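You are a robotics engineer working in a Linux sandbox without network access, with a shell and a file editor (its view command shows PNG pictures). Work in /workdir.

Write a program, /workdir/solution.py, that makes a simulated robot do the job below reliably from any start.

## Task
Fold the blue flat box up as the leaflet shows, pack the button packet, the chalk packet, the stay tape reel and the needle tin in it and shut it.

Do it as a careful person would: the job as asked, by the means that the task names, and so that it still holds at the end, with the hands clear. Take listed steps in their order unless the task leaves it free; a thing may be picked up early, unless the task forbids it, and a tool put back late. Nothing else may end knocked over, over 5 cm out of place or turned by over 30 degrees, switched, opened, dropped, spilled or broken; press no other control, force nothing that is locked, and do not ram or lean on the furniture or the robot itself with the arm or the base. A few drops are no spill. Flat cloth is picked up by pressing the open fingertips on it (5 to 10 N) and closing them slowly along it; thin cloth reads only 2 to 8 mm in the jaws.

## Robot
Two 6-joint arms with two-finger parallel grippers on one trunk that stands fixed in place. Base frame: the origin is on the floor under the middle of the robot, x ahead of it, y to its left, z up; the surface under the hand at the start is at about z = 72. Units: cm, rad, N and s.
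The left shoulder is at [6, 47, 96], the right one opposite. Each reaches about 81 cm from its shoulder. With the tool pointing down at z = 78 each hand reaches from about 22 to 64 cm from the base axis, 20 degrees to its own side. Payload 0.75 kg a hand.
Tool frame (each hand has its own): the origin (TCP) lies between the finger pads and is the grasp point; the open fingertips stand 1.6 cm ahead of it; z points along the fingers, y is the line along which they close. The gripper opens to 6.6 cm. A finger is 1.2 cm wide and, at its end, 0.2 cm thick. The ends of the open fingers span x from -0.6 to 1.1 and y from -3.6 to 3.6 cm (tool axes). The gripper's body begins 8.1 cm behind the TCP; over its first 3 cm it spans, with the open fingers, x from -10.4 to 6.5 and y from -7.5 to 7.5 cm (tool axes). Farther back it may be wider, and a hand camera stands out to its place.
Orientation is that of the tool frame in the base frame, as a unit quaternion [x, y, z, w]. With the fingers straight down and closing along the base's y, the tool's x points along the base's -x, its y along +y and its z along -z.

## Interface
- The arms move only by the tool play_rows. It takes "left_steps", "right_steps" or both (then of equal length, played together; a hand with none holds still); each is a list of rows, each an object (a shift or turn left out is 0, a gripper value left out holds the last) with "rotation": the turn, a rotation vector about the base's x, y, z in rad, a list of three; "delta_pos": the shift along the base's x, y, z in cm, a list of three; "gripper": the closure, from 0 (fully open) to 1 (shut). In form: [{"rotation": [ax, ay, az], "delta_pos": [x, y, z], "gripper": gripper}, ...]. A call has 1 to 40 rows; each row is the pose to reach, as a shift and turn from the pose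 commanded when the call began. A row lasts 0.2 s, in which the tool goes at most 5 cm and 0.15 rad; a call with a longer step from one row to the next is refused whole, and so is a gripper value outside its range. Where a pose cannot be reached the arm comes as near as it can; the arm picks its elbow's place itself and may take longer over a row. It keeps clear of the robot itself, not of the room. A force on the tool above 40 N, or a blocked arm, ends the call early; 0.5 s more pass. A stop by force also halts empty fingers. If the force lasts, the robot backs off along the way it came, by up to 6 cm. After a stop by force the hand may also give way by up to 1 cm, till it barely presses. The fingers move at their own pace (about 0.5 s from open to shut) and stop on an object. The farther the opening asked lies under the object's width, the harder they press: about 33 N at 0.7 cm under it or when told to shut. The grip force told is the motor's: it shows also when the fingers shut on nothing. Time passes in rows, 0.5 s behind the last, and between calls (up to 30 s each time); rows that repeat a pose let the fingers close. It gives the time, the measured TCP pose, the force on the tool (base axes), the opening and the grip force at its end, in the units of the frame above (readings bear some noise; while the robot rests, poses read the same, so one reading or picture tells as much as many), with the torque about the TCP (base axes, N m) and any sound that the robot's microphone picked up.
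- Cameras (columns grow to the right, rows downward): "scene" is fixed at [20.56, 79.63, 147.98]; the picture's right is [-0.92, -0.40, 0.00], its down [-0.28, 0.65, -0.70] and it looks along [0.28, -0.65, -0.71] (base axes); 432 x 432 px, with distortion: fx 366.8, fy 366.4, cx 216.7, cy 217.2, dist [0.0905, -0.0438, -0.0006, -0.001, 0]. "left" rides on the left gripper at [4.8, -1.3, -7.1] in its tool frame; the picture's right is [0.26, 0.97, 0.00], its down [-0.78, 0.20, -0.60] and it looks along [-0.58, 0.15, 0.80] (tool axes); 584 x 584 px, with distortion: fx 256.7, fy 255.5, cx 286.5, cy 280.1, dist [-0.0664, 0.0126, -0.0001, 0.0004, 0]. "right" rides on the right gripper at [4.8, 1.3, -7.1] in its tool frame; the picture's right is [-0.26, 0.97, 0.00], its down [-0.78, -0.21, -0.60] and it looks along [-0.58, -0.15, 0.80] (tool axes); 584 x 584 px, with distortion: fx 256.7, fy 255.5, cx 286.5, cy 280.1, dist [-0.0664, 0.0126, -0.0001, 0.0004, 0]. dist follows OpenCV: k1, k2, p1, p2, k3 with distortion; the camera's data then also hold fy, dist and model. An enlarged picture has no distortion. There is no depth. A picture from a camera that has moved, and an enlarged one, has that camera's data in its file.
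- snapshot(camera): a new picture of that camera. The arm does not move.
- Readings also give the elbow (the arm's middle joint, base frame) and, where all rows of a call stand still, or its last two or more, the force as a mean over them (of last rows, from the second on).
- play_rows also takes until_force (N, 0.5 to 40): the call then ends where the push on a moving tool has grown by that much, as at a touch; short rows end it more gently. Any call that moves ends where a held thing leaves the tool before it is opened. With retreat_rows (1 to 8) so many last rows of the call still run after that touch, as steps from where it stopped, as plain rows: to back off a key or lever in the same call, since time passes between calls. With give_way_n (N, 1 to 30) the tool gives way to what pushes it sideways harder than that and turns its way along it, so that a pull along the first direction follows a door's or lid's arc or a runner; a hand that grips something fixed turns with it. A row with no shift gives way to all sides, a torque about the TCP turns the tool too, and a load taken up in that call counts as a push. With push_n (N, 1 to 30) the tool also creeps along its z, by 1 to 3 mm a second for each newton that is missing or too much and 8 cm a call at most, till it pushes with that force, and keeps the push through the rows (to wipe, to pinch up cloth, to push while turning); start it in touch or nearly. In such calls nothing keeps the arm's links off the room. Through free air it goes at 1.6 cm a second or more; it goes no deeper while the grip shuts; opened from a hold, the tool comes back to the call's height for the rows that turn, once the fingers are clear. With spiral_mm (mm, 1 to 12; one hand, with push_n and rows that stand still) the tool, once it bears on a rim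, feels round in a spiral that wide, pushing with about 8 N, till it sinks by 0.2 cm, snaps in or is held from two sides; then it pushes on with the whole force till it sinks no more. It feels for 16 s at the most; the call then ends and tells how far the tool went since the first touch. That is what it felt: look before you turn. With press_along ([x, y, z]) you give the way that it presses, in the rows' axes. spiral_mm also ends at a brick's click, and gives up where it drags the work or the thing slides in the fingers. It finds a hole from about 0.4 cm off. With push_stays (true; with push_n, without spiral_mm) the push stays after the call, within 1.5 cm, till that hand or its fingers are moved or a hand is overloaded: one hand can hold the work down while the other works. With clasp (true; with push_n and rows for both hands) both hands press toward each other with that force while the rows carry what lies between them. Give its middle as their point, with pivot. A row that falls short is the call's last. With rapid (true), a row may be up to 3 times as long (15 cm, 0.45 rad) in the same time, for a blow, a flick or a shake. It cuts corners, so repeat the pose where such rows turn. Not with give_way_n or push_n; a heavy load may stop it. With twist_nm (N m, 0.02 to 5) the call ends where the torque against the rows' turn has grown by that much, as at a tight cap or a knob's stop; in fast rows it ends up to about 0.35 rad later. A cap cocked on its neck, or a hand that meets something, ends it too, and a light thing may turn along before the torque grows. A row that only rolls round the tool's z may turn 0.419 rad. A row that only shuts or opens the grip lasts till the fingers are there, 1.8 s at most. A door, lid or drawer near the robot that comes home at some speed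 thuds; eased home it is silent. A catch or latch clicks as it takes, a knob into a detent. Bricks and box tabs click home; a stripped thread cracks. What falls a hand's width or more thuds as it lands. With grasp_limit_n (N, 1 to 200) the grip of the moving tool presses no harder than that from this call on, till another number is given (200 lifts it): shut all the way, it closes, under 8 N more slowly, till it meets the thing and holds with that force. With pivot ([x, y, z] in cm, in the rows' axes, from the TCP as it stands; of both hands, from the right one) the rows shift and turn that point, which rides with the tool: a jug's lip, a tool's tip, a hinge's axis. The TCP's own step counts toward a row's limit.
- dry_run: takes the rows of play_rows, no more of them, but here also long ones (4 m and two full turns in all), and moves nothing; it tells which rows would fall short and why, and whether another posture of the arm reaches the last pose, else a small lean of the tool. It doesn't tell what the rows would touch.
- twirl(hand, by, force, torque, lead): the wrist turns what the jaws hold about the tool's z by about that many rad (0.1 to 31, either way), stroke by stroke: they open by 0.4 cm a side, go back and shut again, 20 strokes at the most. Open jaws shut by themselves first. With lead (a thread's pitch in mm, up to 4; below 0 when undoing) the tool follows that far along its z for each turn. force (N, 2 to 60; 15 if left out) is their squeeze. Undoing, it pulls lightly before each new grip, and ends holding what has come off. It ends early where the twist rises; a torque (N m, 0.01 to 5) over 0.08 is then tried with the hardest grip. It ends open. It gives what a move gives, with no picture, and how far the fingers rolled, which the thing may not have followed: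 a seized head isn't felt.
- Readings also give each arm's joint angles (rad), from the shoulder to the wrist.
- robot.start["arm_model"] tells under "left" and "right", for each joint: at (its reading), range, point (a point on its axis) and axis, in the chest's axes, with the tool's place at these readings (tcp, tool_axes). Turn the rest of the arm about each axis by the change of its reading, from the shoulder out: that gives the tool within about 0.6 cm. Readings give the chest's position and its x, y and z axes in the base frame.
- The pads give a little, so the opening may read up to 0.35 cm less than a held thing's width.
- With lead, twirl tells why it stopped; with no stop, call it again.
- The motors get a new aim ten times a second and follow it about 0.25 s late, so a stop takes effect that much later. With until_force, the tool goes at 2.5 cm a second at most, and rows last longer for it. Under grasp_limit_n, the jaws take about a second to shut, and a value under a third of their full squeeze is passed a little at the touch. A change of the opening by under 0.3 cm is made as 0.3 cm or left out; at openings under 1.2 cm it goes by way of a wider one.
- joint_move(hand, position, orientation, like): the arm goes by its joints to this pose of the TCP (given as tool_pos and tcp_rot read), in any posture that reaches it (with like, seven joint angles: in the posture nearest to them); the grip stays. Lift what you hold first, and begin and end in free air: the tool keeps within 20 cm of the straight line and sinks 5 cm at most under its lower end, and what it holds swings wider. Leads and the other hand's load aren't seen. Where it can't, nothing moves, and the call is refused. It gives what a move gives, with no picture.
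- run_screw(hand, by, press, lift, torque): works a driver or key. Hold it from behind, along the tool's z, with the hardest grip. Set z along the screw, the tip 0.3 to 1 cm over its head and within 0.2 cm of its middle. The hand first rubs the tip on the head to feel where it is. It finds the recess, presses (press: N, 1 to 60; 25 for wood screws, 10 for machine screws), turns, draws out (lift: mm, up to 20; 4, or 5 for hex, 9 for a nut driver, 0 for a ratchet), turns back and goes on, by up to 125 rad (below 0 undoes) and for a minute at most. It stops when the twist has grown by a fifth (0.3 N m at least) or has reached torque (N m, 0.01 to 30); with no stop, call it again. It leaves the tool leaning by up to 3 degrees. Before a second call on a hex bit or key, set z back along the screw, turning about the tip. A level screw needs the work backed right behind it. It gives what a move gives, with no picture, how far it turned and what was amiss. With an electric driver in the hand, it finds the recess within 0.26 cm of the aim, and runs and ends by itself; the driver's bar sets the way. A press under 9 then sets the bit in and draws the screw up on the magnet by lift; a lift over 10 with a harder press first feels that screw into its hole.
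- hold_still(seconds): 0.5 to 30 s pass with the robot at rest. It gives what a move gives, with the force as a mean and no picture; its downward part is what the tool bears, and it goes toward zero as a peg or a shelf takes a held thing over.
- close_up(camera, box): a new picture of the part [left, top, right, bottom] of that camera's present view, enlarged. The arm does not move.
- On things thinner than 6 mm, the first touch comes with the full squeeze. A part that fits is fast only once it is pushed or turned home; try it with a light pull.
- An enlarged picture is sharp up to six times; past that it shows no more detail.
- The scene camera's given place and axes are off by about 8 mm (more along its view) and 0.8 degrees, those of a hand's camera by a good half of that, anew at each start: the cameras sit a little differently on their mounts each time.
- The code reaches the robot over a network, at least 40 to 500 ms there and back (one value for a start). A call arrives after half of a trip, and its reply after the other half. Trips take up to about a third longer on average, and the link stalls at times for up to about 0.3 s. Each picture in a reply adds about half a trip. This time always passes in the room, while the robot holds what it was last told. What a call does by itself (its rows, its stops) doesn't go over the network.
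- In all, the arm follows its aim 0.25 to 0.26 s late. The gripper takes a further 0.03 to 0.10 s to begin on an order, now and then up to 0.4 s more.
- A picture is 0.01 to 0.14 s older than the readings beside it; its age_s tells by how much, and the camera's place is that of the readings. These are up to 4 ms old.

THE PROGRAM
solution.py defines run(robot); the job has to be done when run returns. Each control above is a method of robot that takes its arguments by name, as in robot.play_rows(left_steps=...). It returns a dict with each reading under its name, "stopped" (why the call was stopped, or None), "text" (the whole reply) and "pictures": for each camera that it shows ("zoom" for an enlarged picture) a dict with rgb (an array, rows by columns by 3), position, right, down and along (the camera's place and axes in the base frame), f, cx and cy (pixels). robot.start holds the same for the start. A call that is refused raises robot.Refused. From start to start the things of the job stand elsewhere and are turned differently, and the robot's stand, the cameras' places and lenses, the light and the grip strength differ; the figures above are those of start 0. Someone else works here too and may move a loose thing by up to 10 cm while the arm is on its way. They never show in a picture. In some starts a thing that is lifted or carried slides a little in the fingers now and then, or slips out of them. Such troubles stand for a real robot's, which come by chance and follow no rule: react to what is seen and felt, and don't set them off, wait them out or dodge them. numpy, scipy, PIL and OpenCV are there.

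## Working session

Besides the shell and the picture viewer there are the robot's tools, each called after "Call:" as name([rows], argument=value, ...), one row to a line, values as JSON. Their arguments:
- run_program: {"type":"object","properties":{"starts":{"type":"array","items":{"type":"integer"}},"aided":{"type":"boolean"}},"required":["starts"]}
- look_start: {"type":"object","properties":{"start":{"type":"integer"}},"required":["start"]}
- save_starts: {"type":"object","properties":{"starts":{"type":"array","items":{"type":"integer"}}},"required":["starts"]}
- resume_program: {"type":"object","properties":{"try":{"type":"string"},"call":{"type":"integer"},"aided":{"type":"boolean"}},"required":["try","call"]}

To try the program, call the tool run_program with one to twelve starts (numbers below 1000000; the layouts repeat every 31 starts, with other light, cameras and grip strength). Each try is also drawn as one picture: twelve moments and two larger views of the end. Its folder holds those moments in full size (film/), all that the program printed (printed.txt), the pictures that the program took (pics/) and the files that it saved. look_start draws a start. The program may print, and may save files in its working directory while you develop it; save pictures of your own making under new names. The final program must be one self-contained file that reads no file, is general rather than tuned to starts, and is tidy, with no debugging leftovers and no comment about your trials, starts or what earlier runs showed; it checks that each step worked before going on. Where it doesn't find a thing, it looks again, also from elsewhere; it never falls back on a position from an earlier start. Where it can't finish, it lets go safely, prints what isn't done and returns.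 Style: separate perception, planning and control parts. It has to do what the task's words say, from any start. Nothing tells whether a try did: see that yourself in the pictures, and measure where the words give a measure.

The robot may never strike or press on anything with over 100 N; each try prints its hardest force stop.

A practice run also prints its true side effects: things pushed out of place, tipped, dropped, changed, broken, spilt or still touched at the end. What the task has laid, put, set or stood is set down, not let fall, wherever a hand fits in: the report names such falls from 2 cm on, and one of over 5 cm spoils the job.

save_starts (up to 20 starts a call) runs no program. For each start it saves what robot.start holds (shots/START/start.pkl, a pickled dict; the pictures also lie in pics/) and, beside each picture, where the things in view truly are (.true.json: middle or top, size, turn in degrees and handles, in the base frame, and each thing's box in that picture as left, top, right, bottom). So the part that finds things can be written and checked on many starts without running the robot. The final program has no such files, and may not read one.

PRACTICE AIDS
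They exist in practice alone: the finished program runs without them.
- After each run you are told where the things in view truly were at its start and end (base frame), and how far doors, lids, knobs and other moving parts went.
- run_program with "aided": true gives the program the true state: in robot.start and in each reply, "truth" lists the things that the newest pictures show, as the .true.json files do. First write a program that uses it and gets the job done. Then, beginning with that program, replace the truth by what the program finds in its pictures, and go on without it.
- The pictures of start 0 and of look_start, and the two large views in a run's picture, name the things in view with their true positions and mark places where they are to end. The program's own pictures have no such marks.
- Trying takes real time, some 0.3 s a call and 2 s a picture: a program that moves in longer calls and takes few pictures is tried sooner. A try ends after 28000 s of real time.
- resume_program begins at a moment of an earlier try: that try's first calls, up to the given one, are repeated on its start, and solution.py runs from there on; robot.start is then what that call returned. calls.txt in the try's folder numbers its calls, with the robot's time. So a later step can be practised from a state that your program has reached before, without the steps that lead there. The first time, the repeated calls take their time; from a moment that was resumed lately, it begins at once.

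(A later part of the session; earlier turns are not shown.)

```bash
cd /workdir; cat src/h_reach.py src/i_sites.py src/j_moves.py
```

```text
# ---------------------------------------------------------------- planning: what an arm can do, and where

PLATFORM_FRONT, PLATFORM_HEIGHT = 17.5, 12.0
HAND_POINTS = np.array([[x, y, z] for x in (-3, 3) for y in (-7.5, 7.5) for z in (-8.1, -11)]
                       + [[-10.4, y, z] for y in (-2.3, 2.3) for z in (-8.1, -12)] + [[6.5, 0, -7]]
                       + [[x, y, -20] for x in (-4, 4) for y in (-4, 4)])


def stacked(poses):
    return np.array([pose.p for pose in poses]), np.array([pose.R for pose in poses])


def tool_at(tip, z, y):
    """The tool pose with the middle between the fingertips at this point."""
    R = axes_from(z, y)
    return Pose(tip - R @ [TIP_X, 0, TIP_Z], R)


def map_values(grid, points):
    cells = np.int32((points[..., :2] - GRID_ORIGIN) / CELL + 0.5)
    return grid[np.clip(cells[..., 1], 0, len(grid) - 1), np.clip(cells[..., 0], 0, grid.shape[1] - 1)]


class Room:
    """What the hands and the carton have to keep clear of."""

    UNKNOWN_HEIGHT = 10.0

    def __init__(self):
        self.edge, self.far = PLATFORM_FRONT, 62.0
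        self.free = np.zeros(GRID_X.shape, np.uint8)
        self.space = np.zeros(GRID_X.shape, np.float32)
        self.heights = np.zeros(GRID_X.shape, np.float32)

    def learn(self, bare, carton):
        """Take in the bare table: its near edge, the leaflet's foot, and where things may stand."""
        under = cv2.dilate(covered_cells(carton.corners().values()), disc(3))
        labels = cv2.connectedComponents(bare | under | self.free)[1]
        self.free = np.uint8(labels == np.median(labels[under > 0]))
        rows = (bare & self.free)[np.abs(GRID_Y[:, 0] - 20) < 35] > 0
        self.edge = float(np.percentile(GRID_X[0, rows[rows.any(1)].argmax(1)], 20))
        self.free[GRID_X < self.edge + 2] = 1
        blocked = (self.free == 0) & (GRID_X > 55) & (np.abs(GRID_Y - 25) < 15)
        self.far = float(GRID_X[blocked].min(initial=75.0))
        self.space = cv2.distanceTransform(self.free, cv2.DIST_L2, 5) * CELL
        self.heights = np.float32(self.space < 1.0) * self.UNKNOWN_HEIGHT

    def lower(self, outline, height):
        """Note that nothing within this outline stands higher."""
        cells = covered_cells([outline]) > 0
        self.heights[cells] = np.minimum(self.heights[cells], height)

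    def clearance(self, p, R):
        """For tool poses, the least room left round the hand's body, in cm."""
        points = p[..., None, :] + np.einsum("...ij,nj->...ni", R, HAND_POINTS)
        x, y, z = np.moveaxis(points - TABLE_Z * EZ, -1, 0)
        gaps = [z + 1.5 - map_values(self.heights, points), np.maximum(x - PLATFORM_FRONT, z - PLATFORM_HEIGHT),
                np.maximum(self.far - x + 0.25 * z, -15 - y)]
        return np.min(gaps, (0, -1))

    def berth(self, points):
        """For sets of the carton's points, the least room left round them, in cm."""
        return np.minimum(map_values(self.space, points), points[..., 0] - PLATFORM_FRONT).min(-1)


def path_merit(linkage, room, p, R):
    """For paths (second last axis of p): the joints along the better wrist posture, and an ease from 1 down.

    Below 0 the path is out of reach, runs into a joint's limit or the room, or spins the wrist too fast.
    """
    first = linkage.solve(p[..., 0, :], R[..., 0, :, :])[0]
    clear = room.clearance(p, R).min(-1) / 3.0
    options = []
    for start in (first, linkage.flipped(first)):
        q, spare = linkage.track(p, R, start)
        jerk = np.abs(np.diff(q, axis=-2, prepend=q[..., :1, :])).max((-1, -2))
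        terms = [clear, (spare.min(-1) - 1.0) / 7.0, (linkage.slack(q).min(-1) - 0.08) / 0.4, (0.75 - jerk) / 0.5]
        options.append((q, np.minimum(np.min(terms, 0), 1.0) - 0.03 * np.abs(q[..., 3]).mean(-1)))
    (q0, ease0), (q1, ease1) = options
    return np.where((ease0 >= ease1)[..., None, None], q0, q1), np.maximum(ease0, ease1)


def view_poses(mount, target, distance, slopes):
    """Tool poses from which the hand camera has the target just above the fingertips."""
    sight_in_tool = unit(mount.R @ [0, -0.22, 1])
    poses = []
    for slope in slopes:
        for bearing in np.arange(0, 360, 45 if slope < 80 else 120):
            sight = -np.array([cosd(slope) * cosd(bearing), cosd(slope) * sind(bearing), sind(slope)])
            for roll in np.arange(0, 360, 45):
                R = axes_from(sight, [cosd(roll), sind(roll), 0]) @ axes_from(sight_in_tool, EY).T
                if R[2, 2] < -0.55:
                    poses.append(Pose(target - distance * sight - R @ mount.p, R))
    return poses


def reachable_views(linkage, room, poses, floor):
    """Those of the poses that are easy to reach and keep the fingers above this height, with their joints."""
    p, R = stacked(poses)
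    q, ease = path_merit(linkage, room, p[:, None], R[:, None])
    good = np.flatnonzero((ease > 0.3) & (p[:, 2] > floor) & (np.abs(q[:, 0, 3]) < 1.9))
    return [poses[i] for i in good], q[good, 0]


def calibration_postures(linkage, room, mount, target, start, count):
    """Postures that show the target and differ from each other as much as may be, in a handy order."""
    _, options = reachable_views(linkage, room, view_poses(mount, target, 28, (50, 70)), TABLE_Z + 12)
    options = options[np.abs(options[:, 5]) < 2.4]
    chosen, weights = [start], np.array([2, 2, 2, 1, 2, 0.7])
    for _ in range(min(count, len(options))):
        gaps = np.min([np.linalg.norm((options - q) * weights, axis=1) for q in chosen], 0)
        chosen.append(options[gaps.argmax()])
    return sorted(chosen[1:], key=lambda q: q[3] + 0.3 * q[5])


def telling_view(tracker, room, hand, template, start, folds, floor, taken=()):
    """The posture from which the hand camera tells most about these folds and the carton's place."""
    carton, mount = tracker.carton, tracker.mount(hand)
    corners = carton.corners()
    target = np.mean([corners[name].mean(0) for name in ["floor", *folds]], 0)
    poses, options = reachable_views(tracker.linkages[hand], room, view_poses(mount, target, 27, (52, 68)), floor)
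    if not poses:
        return None
    nearby = np.argsort(np.abs(options - start).sum(1))[:24]
    placed, merits = carton.placements(), []
    for index in nearby:
        camera = poses[index] @ mount
        chosen, points, _, _ = visible_rim(carton, camera.p)
        pixels = template.project(points, camera)
        seen = template.in_view(pixels, 10) & (sample(template.fingers, pixels[None], 1.0)[0] < 0.1)
        merit = np.log(seen.sum() + 5.0) - 0.12 * np.abs(options[index] - start).sum()
        for name in folds:
            swing = np.cross(placed[name].R @ PANELS[name].axis, points - placed[name](PANELS[name].hinge))
            motion = np.linalg.norm(template.project(points + 0.02 * swing, camera) - pixels, axis=1)
            merit += 0.5 * np.log((motion ** 2)[seen & RIM_MOVED_BY[chosen, FOLDS.index(name)]].sum() + 1) / len(folds)
        merits.append(merit - sum(3 * np.exp(-np.linalg.norm(camera.p - eye) / 12) for eye in taken))
    return options[nearby[np.argmax(merits)]]


# ---------------------------------------------------------------- planning: ways to move, and sites for the carton

HAND_BOXES = np.array([[(-3.0, -7.5, -11.0), (3.0, 7.5, -8.1)], [(-10.4, -2.3, -12.0), (0.0, 2.3, -8.1)],
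                       [(3.5, -3.0, -9.0), (6.5, 3.0, -6.0)], [(-4.0, -4.0, -22.0), (4.0, 4.0, -11.0)]])


def rim_points(carton, every=3):
    placed = list(carton.placements().values())
    R, p = np.array([pose.R for pose in placed]), np.array([pose.p for pose in placed])
    return np.einsum("nij,nj->ni", R[RIM_PANEL[::every]], RIM_POINT[::every]) + p[RIM_PANEL[::every]]


def hand_gap(pose, points):
    """How near the hand's body comes to any of the points."""
    local = pose.inverse()(points)[:, None]
    return np.maximum(HAND_BOXES[:, 0] - local, local - HAND_BOXES[:, 1]).max(-1).min()


def ceiling(carton):
    """The height at which the fingers pass over the carton and the small things on the table."""
    return max(TABLE_Z + 9, rim_points(carton)[:, 2].max() + 4.5)


class Way:
    """One way to make a move: the tool's poses, led in from above, and the carton's state at each."""

    def __init__(self, poses, states, lead=5.0, **details):
        self.poses, self.states = poses, states
        self.hover = poses[0].shifted(-lead * poses[0].R[:, 2])
        self.top = self.hover.shifted(EZ * max(0.0, ceiling(states[0]) - self.hover.p[2]))
        self.__dict__.update(details)

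    def fits(self):
        """Whether the hand's body keeps off the carton."""
        pairs = list(zip([self.hover] + self.poses, self.states[:1] + self.states))
        return min(hand_gap(pose, rim_points(state)) for pose, state in pairs[::2] + pairs[-1:]) > 0.2

    def outline(self):
        states = self.states[::max(1, len(self.states) // 5)] + self.states[-1:]
        points = np.vstack([rim_points(state, 5) for state in states])
        return points[np.unique(np.round(points[:, :2] / 2), axis=0, return_index=True)[1]]

    def merit(self, linkage, room, shifts=np.zeros((1, 3)), turns=np.eye(3)[None]):
        """The joints along the way and its ease, for the carton as it lies or moved by each turn and shift."""
        p, R = stacked(densified([self.top, self.top, self.hover, *self.poses], 2.0))
        return path_merit(linkage, room, np.einsum("gij,nj->gni", turns, p) + shifts[:, None], turns[:, None] @ R)


def easiest(ways, linkage, room, start):
    """Index, first posture and ease of the best of the ways, for an arm in the start posture."""
    rated = [(index, *way.merit(linkage, room)) for index, way in enumerate(ways) if way.fits()]
    if not rated:
        return None, None, -1.0
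    index, q, ease = max(rated, key=lambda r: r[2][0] - 0.02 * np.abs(r[1][0, 0] - start).sum())
    return index, q[0, 0], float(ease[0])


class Sites:
    """Places on the table where the carton could lie, and how well each suits some moves."""

    GRID = np.array([(x, y, yaw) for x in range(24, 57, 2) for y in range(4, 47, 3) for yaw in range(-180, 180, 9)])

    def __init__(self, carton, room, grid=GRID):
        self.carton, self.room = carton, room
        self.turns = spin(2, np.radians(grid[:, 2] - carton.pose.yaw))
        self.shifts = np.c_[grid[:, :2], np.full(len(grid), carton.pose.p[2])] - self.turns @ carton.pose.p
        self.keep(room.berth(self.moved(rim_points(carton, 5))) > 2.0)
        self.keep(self.moved(carton.pose.p[None])[:, 0, 0] > room.edge + 4)

    def moved(self, points):
        return np.einsum("gij,nj->gni", self.turns, points) + self.shifts[:, None]

    def keep(self, chosen):
        self.turns, self.shifts = self.turns[chosen], self.shifts[chosen]

    def ease(self, ways, linkage):
        """At each site, the ease of the best of the ways."""
        best = np.full(len(self.shifts), -1.0)
        for way in filter(Way.fits, ways):
            roomy = np.minimum((self.room.berth(self.moved(way.outline())) - 1.0) / 4,
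                               (self.moved(stacked(way.poses)[0])[..., 0].min(1) - self.room.edge - 3) / 4)
            open_ = np.flatnonzero(roomy > np.maximum(best, 0))
            if len(open_):
                ease = way.merit(linkage, self.room, self.shifts[open_], self.turns[open_])[1]
                best[open_] = np.maximum(best[open_], np.minimum(ease, roomy[open_]))
        return best

    def ranked(self, merits, count):
        """The carton's poses at the best sites, a short carry counting for a little."""
        poses = [Pose(shift, R) @ self.carton.pose for shift, R in zip(self.shifts, self.turns)]
        scores = merits - 0.004 * np.array([pose_gap(pose, self.carton.pose) for pose in poses])
        return [poses[index] for index in np.argsort(-scores)[:count] if merits[index] > 0]


# ---------------------------------------------------------------- planning: the folding moves

FLIPS = (1, -1)
LOWEST_PINCH = 43.0
PRY_INSET = 0.6


def rest_after(peak, held=False):
    """The angle to which a crease springs back; it keeps more of a fold that is held for a while."""
    return max(0.0, (0.66 if held else 0.57) * (peak - 13))


def morph(*cartons, step=6.0):
    """States that lead through the given ones, at most so many degrees apart."""
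    states = [cartons[0]]
    for a, b in zip(cartons, cartons[1:]):
        change = max([abs(a.angles[name] - b.angles[name]) for name in FOLDS] + [6 * pose_gap(a.pose, b.pose)])
        for share in np.linspace(0, 1, int(change / step) + 2)[1:]:
            angles = {name: a.angles[name] + share * (b.angles[name] - a.angles[name]) for name in FOLDS}
            states.append(Carton(a.pose.toward(b.pose, share), angles))
    return states


class Hold:
    """A pinch on a panel: the point of its rim, the way in from there, how deep, and any extra thickness."""

    def __init__(self, panel, rim, inward, depth, thickness=0.0):
        self.panel, self.depth, self.thickness = panel, depth, thickness
        self.rim, self.inward = np.array([*rim, thickness / 2]), unit([*inward, 0.0])

    def pose(self, carton, flip):
        return carton.placements()[self.panel] @ tool_at(self.rim + self.depth * self.inward, self.inward, flip * EZ)

    def point(self, carton):
        return carton.placements()[self.panel](self.rim)


def end_hold(name, depth):
    panel = PANELS[name]
    return Hold(name, (panel.hinge + panel.length * panel.out)[:2], -panel.out[:2], depth)


def ear_hold(name):
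    panel = PANELS[name]
    side = np.sign(panel.hinge[0])
    return Hold(name, (side * 13.7, panel.hinge[1] + 3.4 * panel.out[1]), (-side, 0), 2.0)


def wall_hold(depth):
    return Hold("front wall", (0, -12.1), (0, 1), depth, thickness=0.7)


class Leg:
    """A stretch of a pinched move: its states, the force to bear down with, and a press and a pause at its end."""

    def __init__(self, states, bear=None, lift=None, stage=5, press=None, pause=0.0):
        self.states, self.bear, self.lift, self.stage, self.press, self.pause = states, bear, lift, stage, press, pause


def pinch_way(carton, hold, flip, legs, beyond=(), **details):
    """Pinch the panel and lead it along the legs; one that lies lower than they begin is scooped up first."""
    states = [state for leg in legs for state in leg.states]
    first = hold.pose(states[0], flip)
    slant = np.linalg.norm(rotvec_of(first.R @ hold.pose(carton, flip).R.T))
    scoop = hold.depth * np.tan(slant) if slant > 0.1 else 0.0
    opening = 2.0 + hold.thickness + scoop
    aside = flip * first.R[:, 1] * (opening / 2 - 0.65 if scoop else 0.0)
    entry = first.shifted(hold.point(carton) - hold.point(states[0]) + aside)
    poses = [entry] + [hold.pose(state, flip) for state in states] + [pose for pose, _ in beyond]
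    return Way(poses, [carton] + states + [state for _, state in beyond], hold.depth + 3, hold=hold, flip=flip,
               legs=legs, opening=opening, scoops=scoop > 0, outcome=states[-1], **details)


def pry_pose(crease, lean, opening, flip, lift=0.0):
    """One fingertip stands on the parent panel by the crease, the other by the rim of the panel to be raised."""
    across, up = np.array([cosd(lean), 0, sind(lean)]), np.array([-sind(lean), 0, cosd(lean)])
    return crease @ tool_at(np.array([-PRY_INSET, 0, CARD / 2 + lift]) + across * opening / 2, -up, flip * across)


def pry_ways(carton, name):
    crease, angle = carton.crease(name), carton.angles[name]
    opening = PRY_INSET + PANELS[name].length * cosd(angle)
    leans = np.linspace(-np.degrees(CARD / opening), 38, 5)
    return [Way([pry_pose(crease, lean, opening, flip) for lean in leans],
                [carton.changed({name: angle + lean}) for lean in leans], flip=flip, opening=opening, leans=leans)
            for flip in FLIPS]


def bend_ways(carton, name, peak, pause=0.0):
    """Pinch a panel at its far rim and fold it to the peak, the table taking the load."""
    angle = carton.angles[name]
    hold = end_hold(name, PANELS[name].length - 1.4 if angle > 36 else 1.4)
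    top = carton.changed({name: peak})
    rest = carton.changed({name: max(angle, rest_after(peak, pause > 0), LOWEST_PINCH)})
    legs = [Leg(morph(carton.changed({name: max(angle, LOWEST_PINCH)}), top), bear=6, pause=pause),
            Leg(morph(top, rest), bear=5, stage=20)]
    return [pinch_way(carton, hold, flip, legs) for flip in FLIPS]


def ear_ways(carton, name, peak=156.0):
    """Twist an ear in; its side is leant out meanwhile, so that the carton digs in rather than turns along."""
    side, angle = PANELS[name].parent, carton.angles[name]
    leant = carton.changed({side: 66.0, name: angle + 15})
    top = leant.changed({name: peak})
    legs = [Leg(morph(carton, leant, top), bear=6, pause=15.0),
            Leg(morph(top, carton.changed({name: rest_after(peak - 10, True)})), bear=4, stage=20)]
    return [pinch_way(carton, ear_hold(name), flip, legs) for flip in FLIPS]


def pitched(carton, wall, angle):
    """The tray tipped over a wall's crease, with that wall flat on the table."""
    crease = carton.crease(wall)
    return carton.changed({wall: angle}, Pose.about(crease.p, crease.R[:, 1] * np.radians(angle)) @ carton.pose)


def propped(carton, pitch, slope):
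    """The tray tipped forward and raised, standing on the far end of its sloping front flaps."""
    crease = carton.crease("front wall")
    length = sum(PANELS[name].length for name in lineage("inner wall"))
    hinge = crease([length * (1 - cosd(slope)), 0, length * sind(slope)])
    tipped = Pose(hinge - crease.p) @ Pose.about(crease.p, crease.R[:, 1] * np.radians(pitch))
    return carton.changed({"front wall": pitch - slope}, tipped @ carton.pose)


def front_wall_ways(carton, peak=88.0):
    """Hold a side, stand the tray on the end of its front flaps and press it down, which folds the front wall up."""
    angle = carton.angles["front wall"]
    rise = [propped(carton, *key) for key in np.linspace((0, -angle), (45 + angle, 45), 9)]
    keys = np.vstack([np.linspace((45 + angle, 45), (peak - 6, 32), 8), np.linspace((peak - 6, 32), (peak, 0), 7)[1:]])
    rest = rest_after(peak + 4, True)
    back = [pitched(carton, "front wall", pitch) for pitch in np.linspace(peak, rest, 5)]
    legs = [Leg(rise, stage=8), Leg([propped(carton, *key) for key in keys], stage=3, press=18, pause=10.0),
            Leg(back + [state.changed({"front wall": rest}) for state in (
                pitched(carton, "front wall", pitch) for pitch in np.linspace(rest, 0, 8)[1:])], lift=0.3, stage=20)]
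    ways = []
    for name, side in (("left side", -1), ("right side", 1)):
        for slant in (35, 45):
            inward, depth = np.array([-side * cosd(slant), -sind(slant)]), 2.0 / cosd(slant)
            hold = Hold(name, np.array([side * 11.85, -5.9]) - depth * inward, inward, depth)
            ways += [pinch_way(carton, hold, flip, legs) for flip in FLIPS]
    return ways


def back_wall_ways(carton, peak=92.0):
    """Hold the double wall and tip the tray up over the back wall, which stays on the table."""
    rest = rest_after(peak, True)
    rise = [pitched(carton, "back wall", pitch).changed({"back wall": max(pitch, carton.angles["back wall"])})
            for pitch in np.linspace(0, peak, 17)]
    back = [pitched(carton, "back wall", pitch).changed({"back wall": max(pitch, rest)})
            for pitch in np.linspace(peak, 0, 14)]
    legs = [Leg(rise[:4], stage=3), Leg(rise[3:], bear=14, stage=2, pause=25.0), Leg(back, lift=0.3, stage=20)]
    return [pinch_way(carton, wall_hold(3.2), flip, legs) for flip in FLIPS]


def fork_pose(crease, flip, finger, point, elevation, opening):
    """The outer (1) or inner (-1) fingertip is at the point (outward, up) of a section across the crease."""
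    across = np.array([sind(elevation), 0, cosd(elevation)])
    middle = np.array([point[0], 0, point[1]]) - finger * across * opening / 2
    return crease @ tool_at(middle, [cosd(elevation), 0, -sind(elevation)], -flip * across)


def rolled_front(carton, total):
    """The upright front wall with its inner wall turned so far from lying flat."""
    top = np.interp(total, [90, 160, 200, 240, 270], [0, 35, 55, 75, 90])
    return carton.changed({"front wall": 90.0, "wall top": top, "inner wall": total - 90 - top})


def on_inner_wall(total, out):
    """The point (outward, up) on the rolled inner wall's upper face, so far from its crease."""
    carton = rolled_front(Carton(Pose()), total)
    point = carton.placements()["inner wall"](PANELS["inner wall"].hinge + [0, -out, -CARD / 2])
    return carton.crease("front wall").inverse()(point)[[0, 2]]


# The pinch is eased into a push: finger at work, turn of the inner wall, place on it, tool's elevation, opening.
ROLL_KEYS = [(1, 163, 2.9, 17, 0.3), (1, 181, 2.9, 20, 1.6), (1, 185, 2.9, 45, 2.2), (1, 187, 2.9, 70, 2.3),
             (1, 190, 2.9, 97, 2.3), (1, 190, 2.9, 97, 0.0), (-1, 190, 3.1, 72, 0.0), (-1, 190, 3.1, 72, 2.6),
             (-1, 192, 3.1, 76, 5.4), (-1, 213, 3.1, 85, 4.4), (-1, 235, 3.1, 90, 2.9), (-1, 255, 3.4, 90, 1.8)]


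def roll_ways(carton):
    """Pinch the inner wall, lead it over the ears, then push it down with one finger while the other backs the wall."""
    def front(wall, fold):
        names = lineage("inner wall")
        return carton.changed({name: max(carton.angles[name], to) for name, to in zip(names, (wall, fold, fold))})

    crease, over = carton.crease("front wall"), rolled_front(carton, ROLL_KEYS[0][1])
    legs = [Leg(morph(carton, front(66, 18)), lift=0.0, stage=8, press=9),
            Leg(morph(front(66, 18), front(86, 26), over), stage=3, press=14)]
    ways = []
    for flip in FLIPS:
        keys = [(finger, on_inner_wall(total, out), elevation, opening)
                for finger, total, out, elevation, opening in ROLL_KEYS]
        beyond = [(fork_pose(crease, flip, *key), rolled_front(carton, row[1])) for key, row in zip(keys, ROLL_KEYS)]
        ways.append(pinch_way(carton, end_hold("inner wall", 1.6), flip, legs, beyond, keys=keys))
    return ways


def squeeze_ways(carton):
    """Straddle the double wall low down."""
    crease = carton.crease("front wall")
    return [Way([fork_pose(crease, flip, 1, (CARD / 2, 0.8), 90, 1.0)], [carton], 6.5, flip=flip) for flip in FLIPS]


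def wall_top_ways(carton):
    """Stand both fingertips on the top of the double wall."""
    crease = carton.crease("front wall")
    return [Way([crease @ tool_at(np.array([-0.55, 0, 5.5]), -EZ, flip * EY)], [carton], 4.0) for flip in FLIPS]


def carry_ways(carton, goal, room):
    """Slide the carton to the goal by the double wall or a side, turning it either way, where there is room."""
    middle = carton.pose.inverse()(rim_points(carton).mean(0)) * [1, 1, 0]
    start, end = carton.pose(middle), goal(middle)
    shortest = wrap_deg(goal.yaw - carton.pose.yaw)
    least = min(1.0, room.berth(rim_points(carton)) - 0.3)
    sides = [name for name in ("left side", "right side") if carton.angles[name] > 18]
    holds = [end_hold(name, 2.5 if carton.angles[name] > 36 else 1.4) for name in sides]
    if carton.angles["wall top"] + carton.angles["inner wall"] > 165:
        holds = [wall_hold(2.5)] + holds
    ways = []
    for yaw in (shortest, shortest - 360 * np.sign(shortest)):
        shares = np.linspace(0, 1, int(max(abs(yaw) / 6, np.linalg.norm(end - start) / 1.5)) + 2)
        poses = [Pose(share * (end - start)) @ Pose.about(start, EZ * np.radians(share * yaw)) @ carton.pose
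                 for share in shares]
        if abs(yaw) > 250 or min(room.berth(rim_points(carton.changed(pose=pose))) for pose in poses) < least:
            continue
        for hold in holds:
            angle = carton.angles[hold.panel]
            low, upright = {hold.panel: max(angle, LOWEST_PINCH)}, {hold.panel: angle if angle > 62 else 85.0}
            legs = [Leg(morph(carton.changed(low), carton.changed(upright)), stage=20),
                    Leg([carton.changed(upright, pose) for pose in poses], lift=0.3, stage=40),
                    Leg(morph(carton.changed(upright, goal), carton.changed(low, goal)), lift=0.15, stage=20)]
            ways += [pinch_way(carton, hold, flip, legs) for flip in FLIPS]
    return ways
```

```bash
cd /workdir; cat src/k_arm.py src/m_bench.py dev/dev.py mk.py sheet.py tmp/t.py tmp/v.py
```

```text
# ---------------------------------------------------------------- control: the arms

class Trouble(Exception):
    """A step did not work out."""


class Body:
    """The link to the robot, with its latest readings."""

    def __init__(self, robot):
        self.robot, self.readings = robot, dict(robot.start)

    def call(self, control, **arguments):
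        try:
            reply = getattr(self.robot, control)(**arguments)
        except self.robot.Refused as refusal:
            raise Trouble(f"{control} was refused: {refusal}") from None
        self.readings.update(reply)
        return reply

    def joints(self, hand):
        return np.array(self.readings[hand + "_joint angles"])[JOINTS]

    def read_pose(self, hand):
        return Pose(self.readings[hand + "_tool_pos"],
                    Rotation.from_quat(self.readings[hand + "_tcp_rot"]).as_matrix())

    def picture(self, camera, data):
        return Picture(camera, data, None if camera == "scene" else self.joints(camera))


class Arm:
    """One arm, driven in true poses: the tracker's joint offsets are taken out of every command."""

    def __init__(self, body, tracker, hand):
        self.body, self.tracker, self.hand = body, tracker, hand
        self.linkage = tracker.linkages[hand]

    @property
    def joints(self):
        return self.body.joints(self.hand) + self.tracker.offsets(self.hand)

    @property
    def pose(self):
        as_read = self.linkage.tool(self.body.joints(self.hand))
        return self.linkage.tool(self.joints) @ as_read.inverse() @ self.body.read_pose(self.hand)

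    @property
    def opening(self):
        return self.body.readings[self.hand + "_grip_width"]

    @property
    def force(self):
        return np.array(self.body.readings[self.hand + "_wrist_force"])

    def play(self, poses, openings=None, **options):
        """Pass through the poses, one to a row, starting from where the tool is; False if stopped early."""
        joints, _ = self.linkage.track(np.array([pose.p for pose in poses]), np.array([pose.R for pose in poses]),
                                       self.joints)
        anchor = last = self.body.read_pose(self.hand)
        aims = []
        for q, opening in zip(joints, np.broadcast_to(np.nan if openings is None else openings, len(poses))):
            aim = self.linkage.tool(q - self.tracker.offsets(self.hand))
            aims += [(pose, opening) for pose in densified([last, aim], ROW_SHIFT, ROW_TURN)]
            last = aim
        for first in range(0, len(aims), 40):
            rows = []
            for aim, opening in aims[first:first + 40]:
                rows.append({"delta_pos": (aim.p - anchor.p).tolist(),
                             "rotation": rotvec_of(aim.R @ anchor.R.T).tolist()})
                if np.isfinite(opening):
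                    rows[-1]["gripper"] = float(np.clip(1 - opening / FULL_OPENING, 0, 1))
            if self.body.call("play_rows", **{self.hand + "_steps": rows}, **options)["stopped"]:
                return False
            anchor = aim
        return True

    def glide(self, *poses, step=2.0, opening=None, rest=1, **options):
        """Go straight from pose to pose, at most step cm to a row."""
        path = densified([self.pose, *poses], step)
        return self.play(path + path[-1:] * rest, opening, **options)

    def settle(self, pose, within=0.12, tries=4):
        """Take out what the soft joints leave of a move."""
        for _ in range(tries):
            if pose_gap(self.pose, pose) < within:
                break
            self.glide(pose)

    def loaded(self, force):
        """The pose to command so that the tool, held where it is, pushes with this much more force."""
        tool, points, axes = self.linkage.chain(self.joints)
        torques = np.cross(axes, tool.p - points) @ np.asarray(force) / 100
        return self.linkage.tool(self.joints + torques / JOINT_STIFFNESS) @ tool.inverse() @ self.pose

    def press(self, force, within=2.5):
        """Bear down on what the tool touches till it pushes back with this force; False if it does not."""
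        for _ in range(6):
            missing = force - self.force
            if np.linalg.norm(missing) < within:
                return True
            self.play([self.loaded(-0.8 * missing) if self.force[2] > 7 else self.pose.shifted(-0.25 * EZ)] * 2)
        return False

    def grip(self, opening, **options):
        return self.play([self.pose], opening, **options)

    def swing(self, joints):
        """Go through free air to a posture."""
        as_read = joints - self.tracker.offsets(self.hand)
        pose = self.linkage.tool(as_read)
        reply = self.body.call("joint_move", hand=self.hand, position=pose.p.tolist(),
                               orientation=Rotation.from_matrix(pose.R).as_quat().tolist(),
                               like=np.insert(as_read, 2, 0.0).tolist())
        return not reply["stopped"]

    def snapshot(self):
        picture = self.body.picture(self.hand, self.body.call("snapshot", camera=self.hand)["pictures"][self.hand])
        picture.hide_fingers(self.tracker.mount(self.hand), self.opening, 6)
        return picture


# ---------------------------------------------------------------- control: looking and getting about

class Bench:
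    """The two arms at the table, with all that is known of it."""

    def __init__(self, robot):
        self.body = body = Body(robot)
        self.first = {name: body.picture(name, data) for name, data in robot.start["pictures"].items()}
        hands = ("left", "right")
        chest = np.array(robot.start["chest position"])
        self.tracker = Tracker({hand: Linkage(robot.start["arm_model"][hand], chest) for hand in hands},
                               {hand: body.read_pose(hand).inverse() @ self.first[hand].pose for hand in hands})
        self.arms = {hand: Arm(body, self.tracker, hand) for hand in hands}
        self.left, self.right = self.arms.values()
        self.room = Room()
        for hand in hands:
            self.first[hand].hide_fingers(self.tracker.mount(hand), FULL_OPENING, 20)

    @property
    def carton(self):
        return self.tracker.carton

    def ceiling(self):
        """The height at which the fingers pass over everything on the table."""
        return max(TABLE_Z + 9, max(corners[:, 2].max() for corners in self.carton.corners().values()) + 4.5)

    def swing_is_clear(self, arm, start, end):
        poses = [arm.linkage.tool(q) for q in np.linspace(start, end, 14)[1:-1]]
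        p, R = stacked(poses)
        lowest = (p[:, None] + np.einsum("nij,mj->nmi", R, HAND_POINTS))[..., 2].min()
        floor = min(self.ceiling(), arm.linkage.tool(start).p[2], arm.linkage.tool(end).p[2]) - 1.0
        return self.room.clearance(p, R).min() > 1 and min(p[:, 2].min(), lowest + 2) > floor

    def travel(self, arm, joints):
        """Take the hand through free air to a posture, higher up if the straight swing is not clear."""
        start = arm.joints
        route = [joints]
        for rise in (0.2, 0.4, 0.6):
            if all(self.swing_is_clear(arm, a, b) for a, b in zip([start] + route, route)):
                break
            route = [(start + joints) / 2 - [0, rise, 0, 0, 0, 0], joints]
        for posture in route:
            if not arm.swing(posture):
                raise Trouble("the arm met something on its way")

    def scene_picture(self):
        """An enlarged picture of the carton from the fixed camera."""
        whole = self.first["scene"]
        pixels = whole.project(np.vstack(list(self.carton.corners().values())), self.tracker.camera(whole)[0])
        size = min(np.ptp(pixels, axis=0).max() + 30, whole.size.min() - 1)
        corner = np.clip((pixels.min(0) + pixels.max(0) - size) / 2, 0, whole.size - 1 - size)
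        reply = self.body.call("close_up", camera="scene", box=[int(v) for v in (*corner, *(corner + size))])
        return self.body.picture("scene", reply["pictures"]["zoom"])

    def calibrate(self, arm, count):
        """Learn an arm's errors from pictures of the carton out of several postures."""
        target = self.carton.pose([0, 3, 0])
        pictures = []
        for posture in calibration_postures(arm.linkage, self.room, self.tracker.mount(arm.hand), target,
                                            arm.joints, count):
            self.travel(arm, posture)
            pictures.append(arm.snapshot())
        self.tracker.fit_fingertips(arm.hand, pictures)
        for picture in pictures:
            picture.hide_fingers(self.tracker.mount(arm.hand), FULL_OPENING, 6)
        return pictures

    def find_blank(self):
        guesses = blank_guesses(self.tracker, [self.first["scene"], self.first["left"]])
        self.tracker.carton = guesses[0]
        pictures = self.calibrate(self.left, 7) + [self.scene_picture()]
        self.tracker.fit(pictures, (40, 40, 30, 30, 20, 20, 14, 10, 7, 5, 3, 3))
        self.tracker.expect(self.carton, 0.02, 0.1, {})
        return self.tracker.agreement(pictures)

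    def look(self, arm=None):
        """Bring the carton's state up to date; gives the share of its rim that was found."""
        arm = arm or self.left
        loose = [name for name in FOLDS if self.tracker.doubt(name) > 4]
        posture = telling_view(self.tracker, self.room, arm.hand, self.first[arm.hand], arm.joints, loose,
                               self.ceiling())
        self.travel(arm, posture)
        return follow_carton(self.tracker, [arm.snapshot()])


import pickle, time, base64, zlib, traceback
np.set_printoptions(precision=2, suppress=True, linewidth=170)
LOG=open('log.txt','w'); TRUTH={}; FRESH=[]; NV=[0]
def log(*a):
    print(*a,file=LOG); LOG.flush()
def short(n): return n.replace('blue flat box','').strip() or 'box'
ABBR={n:''.join(w[0] for w in n.split()).upper() for n in FOLDS}; ABBR['lid']='LID'; ABBR['lid flap']='FLAP'
_call=Body.call; CALLS=[]
def _logged(self,control,**a):
    r=_call(self,control,**a)
    CALLS.append((control,a,{k:v for k,v in r.items() if k not in('pictures','truth')}))
    if r.get('truth'):
        FRESH[:]=[short(t['name']) for t in r['truth']]
        for t in r['truth']: TRUTH[short(t['name'])]=t
    extra=[l[:130] for l in r['text'].split('\n') if not l.startswith(('left_','right_','chest','clock','left joints','right joints','stops so far')) and 'as much as was asked' not in l]
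    if control in('play_rows','joint_move','hold_still') and (extra or r['stopped']): log('   !',self.robot._n-1,control,r['stopped'] or '',[e for e in extra if not r['stopped'] or r['stopped'][:20] not in e])
    return r
Body.call=_logged
def fmt(angles): return ' '.join(f'{ABBR[n]}={v:.0f}' for n,v in angles.items() if abs(v)>1.5)
def truth_line():
    if 'box' not in TRUTH: return ''
    b=TRUTH['box']; return f"T({b['centre'][0]},{b['centre'][1]},{b['yaw']:.0f}{' tilt %d'%b['tilt'] if b['tilt'] else ''}) "+fmt({n:TRUTH[n]['now'] for n in FOLDS if n in FRESH and 'now' in TRUTH[n]})
def est(B,tag=''):
    c=B.carton; log(f"#{B.body.robot._n-1} {tag} E({c.pose.p[0]:.1f},{c.pose.p[1]:.1f},{c.pose.yaw:.1f}) {fmt(c.angles)} | {truth_line()}")
def state(B,arm,tag,frame,aim=None):
    p=frame.inverse()@arm.pose; s=''
    if aim is not None: s=f'err {frame.R.T@(arm.pose.p-aim.p)} {np.degrees(frame.R.T@rotvec_of(arm.pose.R@aim.R.T)).round(1)}'
    log(f"#{B.body.robot._n-1} {tag} tip {p([TIP_X,0,TIP_Z])} {s} F {(frame.R.T@arm.force).round(0)} w {arm.opening} g {B.body.readings[arm.hand+'_grip_force']:.0f} | {truth_line()}")
def draw(pic,cam,carton):
    im=pic.rgb.copy(); ch,pts,J,e=edge_evidence(pic,cam,carton,3)
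    for uv,m in zip(pic.project(pts,cam),e): cv2.circle(im,tuple(int(v) for v in uv*16),16,(255,255,0) if abs(m)<2.5 else (255,0,0),-1,cv2.LINE_AA,4)
    return im
def save(im,tag):
    NV[0]+=1; cv2.imwrite(f'v_{NV[0]:03d}_{tag}.jpg',im[...,::-1])
_follow=follow_carton; LOOKS=[]
def follow_carton(tracker,pictures,*a,**k):
    before=copy.copy(tracker); share=_follow(tracker,pictures,*a,**k)
    if DRAW:
        for p in pictures: save(draw(p,tracker.camera(p)[0],tracker.carton),'fit')
    return share
DRAW=False
def peek(B,point,size=28,tag='peek'):
    w=B.first['scene']; cam=B.tracker.camera(w)[0]; uv=w.project(np.array(point,float),cam); h=size/2*w.focal[0]/np.linalg.norm(point-cam.p)
    c=np.clip(uv-h,0,w.size-1-2*h); r=B.body.call('close_up',camera='scene',box=[int(v) for v in(*c,*(c+2*h))]); save(r['pictures']['zoom']['rgb'],tag)
def handpic(B,arm,tag='hand'): save(B.body.call('snapshot',camera=arm.hand)['pictures'][arm.hand]['rgb'],tag)
def checkpoint(B,name,extra=None):
    B.body.call('hold_still',seconds=0.5); n=B.body.robot._n-1
    t=B.tracker; pose=lambda p:(p.p,p.R)
    d=dict(errors=t.errors,cov=t.cov,carton=(pose(t.carton.pose),t.carton.angles),truth=TRUTH,fresh=FRESH,room=B.room.__dict__,extra=extra,readings={k:v for k,v in B.body.readings.items() if k.startswith(('left_','right_'))},start=B.start)
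    pickle.dump(d,open(f'ck_{name}_{n+OFFSET[0]}.pkl','wb')); log('checkpoint',name,n+OFFSET[0])
OFFSET=[0]
class Shim:
    def __init__(s,robot,start): s.__dict__.update(_r=robot,start=start)
    def __getattr__(s,k): return getattr(s._r,k)
def begin(robot,cls=None):
    cls=cls or Bench
    if not globals().get('CK'):
        B=cls(robot); B.start={k:v for k,v in robot.start.items() if k!='truth'}
        B.start['pictures']={k:{**v,'rgb':np.zeros_like(v['rgb'])} for k,v in B.start['pictures'].items()}
        for t in robot.start.get('truth',[]): TRUTH[short(t['name'])]=t; FRESH.append(short(t['name']))
        return B
    d=pickle.loads(zlib.decompress(base64.b64decode(CK))); B=cls(Shim(robot,d['start'])); B.start=d['start']; B.body.readings.update(d['readings'])
    t=B.tracker; t.errors=d['errors']; t.cov=d['cov']; t.carton=Carton(Pose(*d['carton'][0]),d['carton'][1]); TRUTH.update(d['truth']); FRESH[:]=d['fresh']; B.room.__dict__.update(d['room']); B.extra=d['extra']
    OFFSET[0]=CKN-(robot._n-1)
    return B
def run(robot):
    t0=time.time(); B=begin(robot,globals().get('Job'))
    try: experiment(B)
    except Exception: log(traceback.format_exc())
    pickle.dump(CALLS,open('calls.pkl','wb'))
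    log(f"end #{robot._n-1} clock {B.body.readings['clock']} real {time.time()-t0:.0f}")
#!/usr/bin/env python3
"""mk.py experiment.py [run checkpoint] : dev build.  mk.py final : tidy build"""
import sys,glob,zlib,base64,os
src=''.join(open(f).read() for f in sorted(glob.glob('/workdir/src/*.py')))
if sys.argv[1]!='final':
    src+=open('/workdir/dev/dev.py').read()+'\n'+''.join(open(f).read()+'\n' for f in sys.argv[1].split(','))
    if len(sys.argv)>2:
        r=(sys.argv[2].split('s')+['*'])[:2]; f=glob.glob(f'/workdir/runs/{int(r[0]):03d}_start{r[1]}/ck_{sys.argv[3]}_*.pkl')[0]; n=int(f[:-4].split('_')[-1])
        src+=f"\nCK={base64.b64encode(zlib.compress(open(f,'rb').read()))!r}\nCKN={n}\n"; print('resume',f.split('/')[-2],n)
compile(src,'solution.py','exec'); open('/workdir/solution.py','w').write(src)
#!/usr/bin/env python3
"""sheet.py [run-substring] [pattern...] : contact sheet of the pictures of the last (or given) run -> tmp/s.png"""
import sys,glob,os,argparse
from PIL import Image,ImageDraw
ap=argparse.ArgumentParser(); ap.add_argument('-r',default=''); ap.add_argument('-c',type=int,default=3); ap.add_argument('-s',type=int,default=440); ap.add_argument('-o',default='tmp/s.png'); ap.add_argument('-g',type=float,default=1.0); ap.add_argument('-q',action='store_true'); ap.add_argument('pat',nargs='*')
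a=ap.parse_args()
d=sorted([x for x in glob.glob('/workdir/runs/*') if a.r in os.path.basename(x)],key=lambda x:int(os.path.basename(x).split('_')[0]))[-1]
fs=[f for f in sorted(glob.glob(d+'/pics/*.png')) if not os.path.basename(f).startswith('000')]+sorted(glob.glob(d+'/v_*.png'))+sorted(glob.glob(d+'/v_*.jpg'))
if a.pat: fs=[f for f in fs if any(p in os.path.basename(f) for p in a.pat)]
if not a.q and os.path.exists(d+'/log.txt'): print(open(d+'/log.txt').read())
print(d,len(fs))
if fs:
    n=len(fs); c=min(a.c,n); W=Image.new('RGB',(c*a.s,((n+c-1)//c)*a.s))
    for i,f in enumerate(fs):
        im=Image.open(f).convert('RGB').resize((a.s,a.s),Image.LANCZOS)
        if a.g!=1: im=im.point(lambda v:255*(v/255)**a.g)
        ImageDraw.Draw(im).text((3,3),os.path.basename(f)[:-4],fill=(255,255,0)); W.paste(im,((i%c)*a.s,(i//c)*a.s))
    W.save('/workdir/'+a.o)
import pickle,glob,sys,types,json,time
exec(''.join(open(f).read() for f in sorted(glob.glob('/workdir/src/*.py'))))
np.set_printoptions(precision=2,suppress=True,linewidth=190)
def bench(run,name):
    r=(str(run).split('s')+['*'])[:2]
    d=pickle.load(open(glob.glob(f'/workdir/runs/{int(r[0]):03d}_start{r[1]}/ck_{name}_*.pkl')[0],'rb')); B=Bench(types.SimpleNamespace(start=d['start']))
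    B.body.readings.update(d['readings']); t=B.tracker; t.errors=d['errors']; t.cov=d['cov']; t.carton=Carton(Pose(*d['carton'][0]),d['carton'][1]); B.room.__dict__.update(d['room']); B.extra=d['extra']; return B
def shot(s):
    st=pickle.load(open(f'/workdir/shots/{s}/start.pkl','rb')); B=Bench(types.SimpleNamespace(start=st)); T={}
    for f in glob.glob(f'/workdir/shots/{s}/pics/*.true.json'):
        d=json.load(open(f)); d=d if isinstance(d,list) else d.get('things',d)
        for t in d: T[t['name']]=t
    b=T['blue flat box']; B.tracker.carton=Carton.on_table(*b['centre'][:2],b['yaw']); B.T=T
    B.room.learn(bare_table(B.tracker,[B.first['scene']]),B.carton); return B
exec(open('/workdir/tmp/t.py').read())
for s in range(20):
    B=shot(s); c=B.carton; B.room.heights[:]=np.minimum(B.room.heights,3); o=[]
    for n in('left side','right side'):
        E=lambda ws:easiest(ws,B.left.linkage,B.room,B.left.joints)[2]; c2=c.changed({n:22})
        o.append(f"pry {E(pry_ways(c,n)):5.2f} bend {E(bend_ways(c2,n,88)):5.2f} tipx {c.crease(n)([5,0,0])[0]-B.room.edge:3.0f}")
    print(s,c.pose.p[:2],round(c.pose.yaw),'edge',B.room.edge,'far',B.room.far,o)
```

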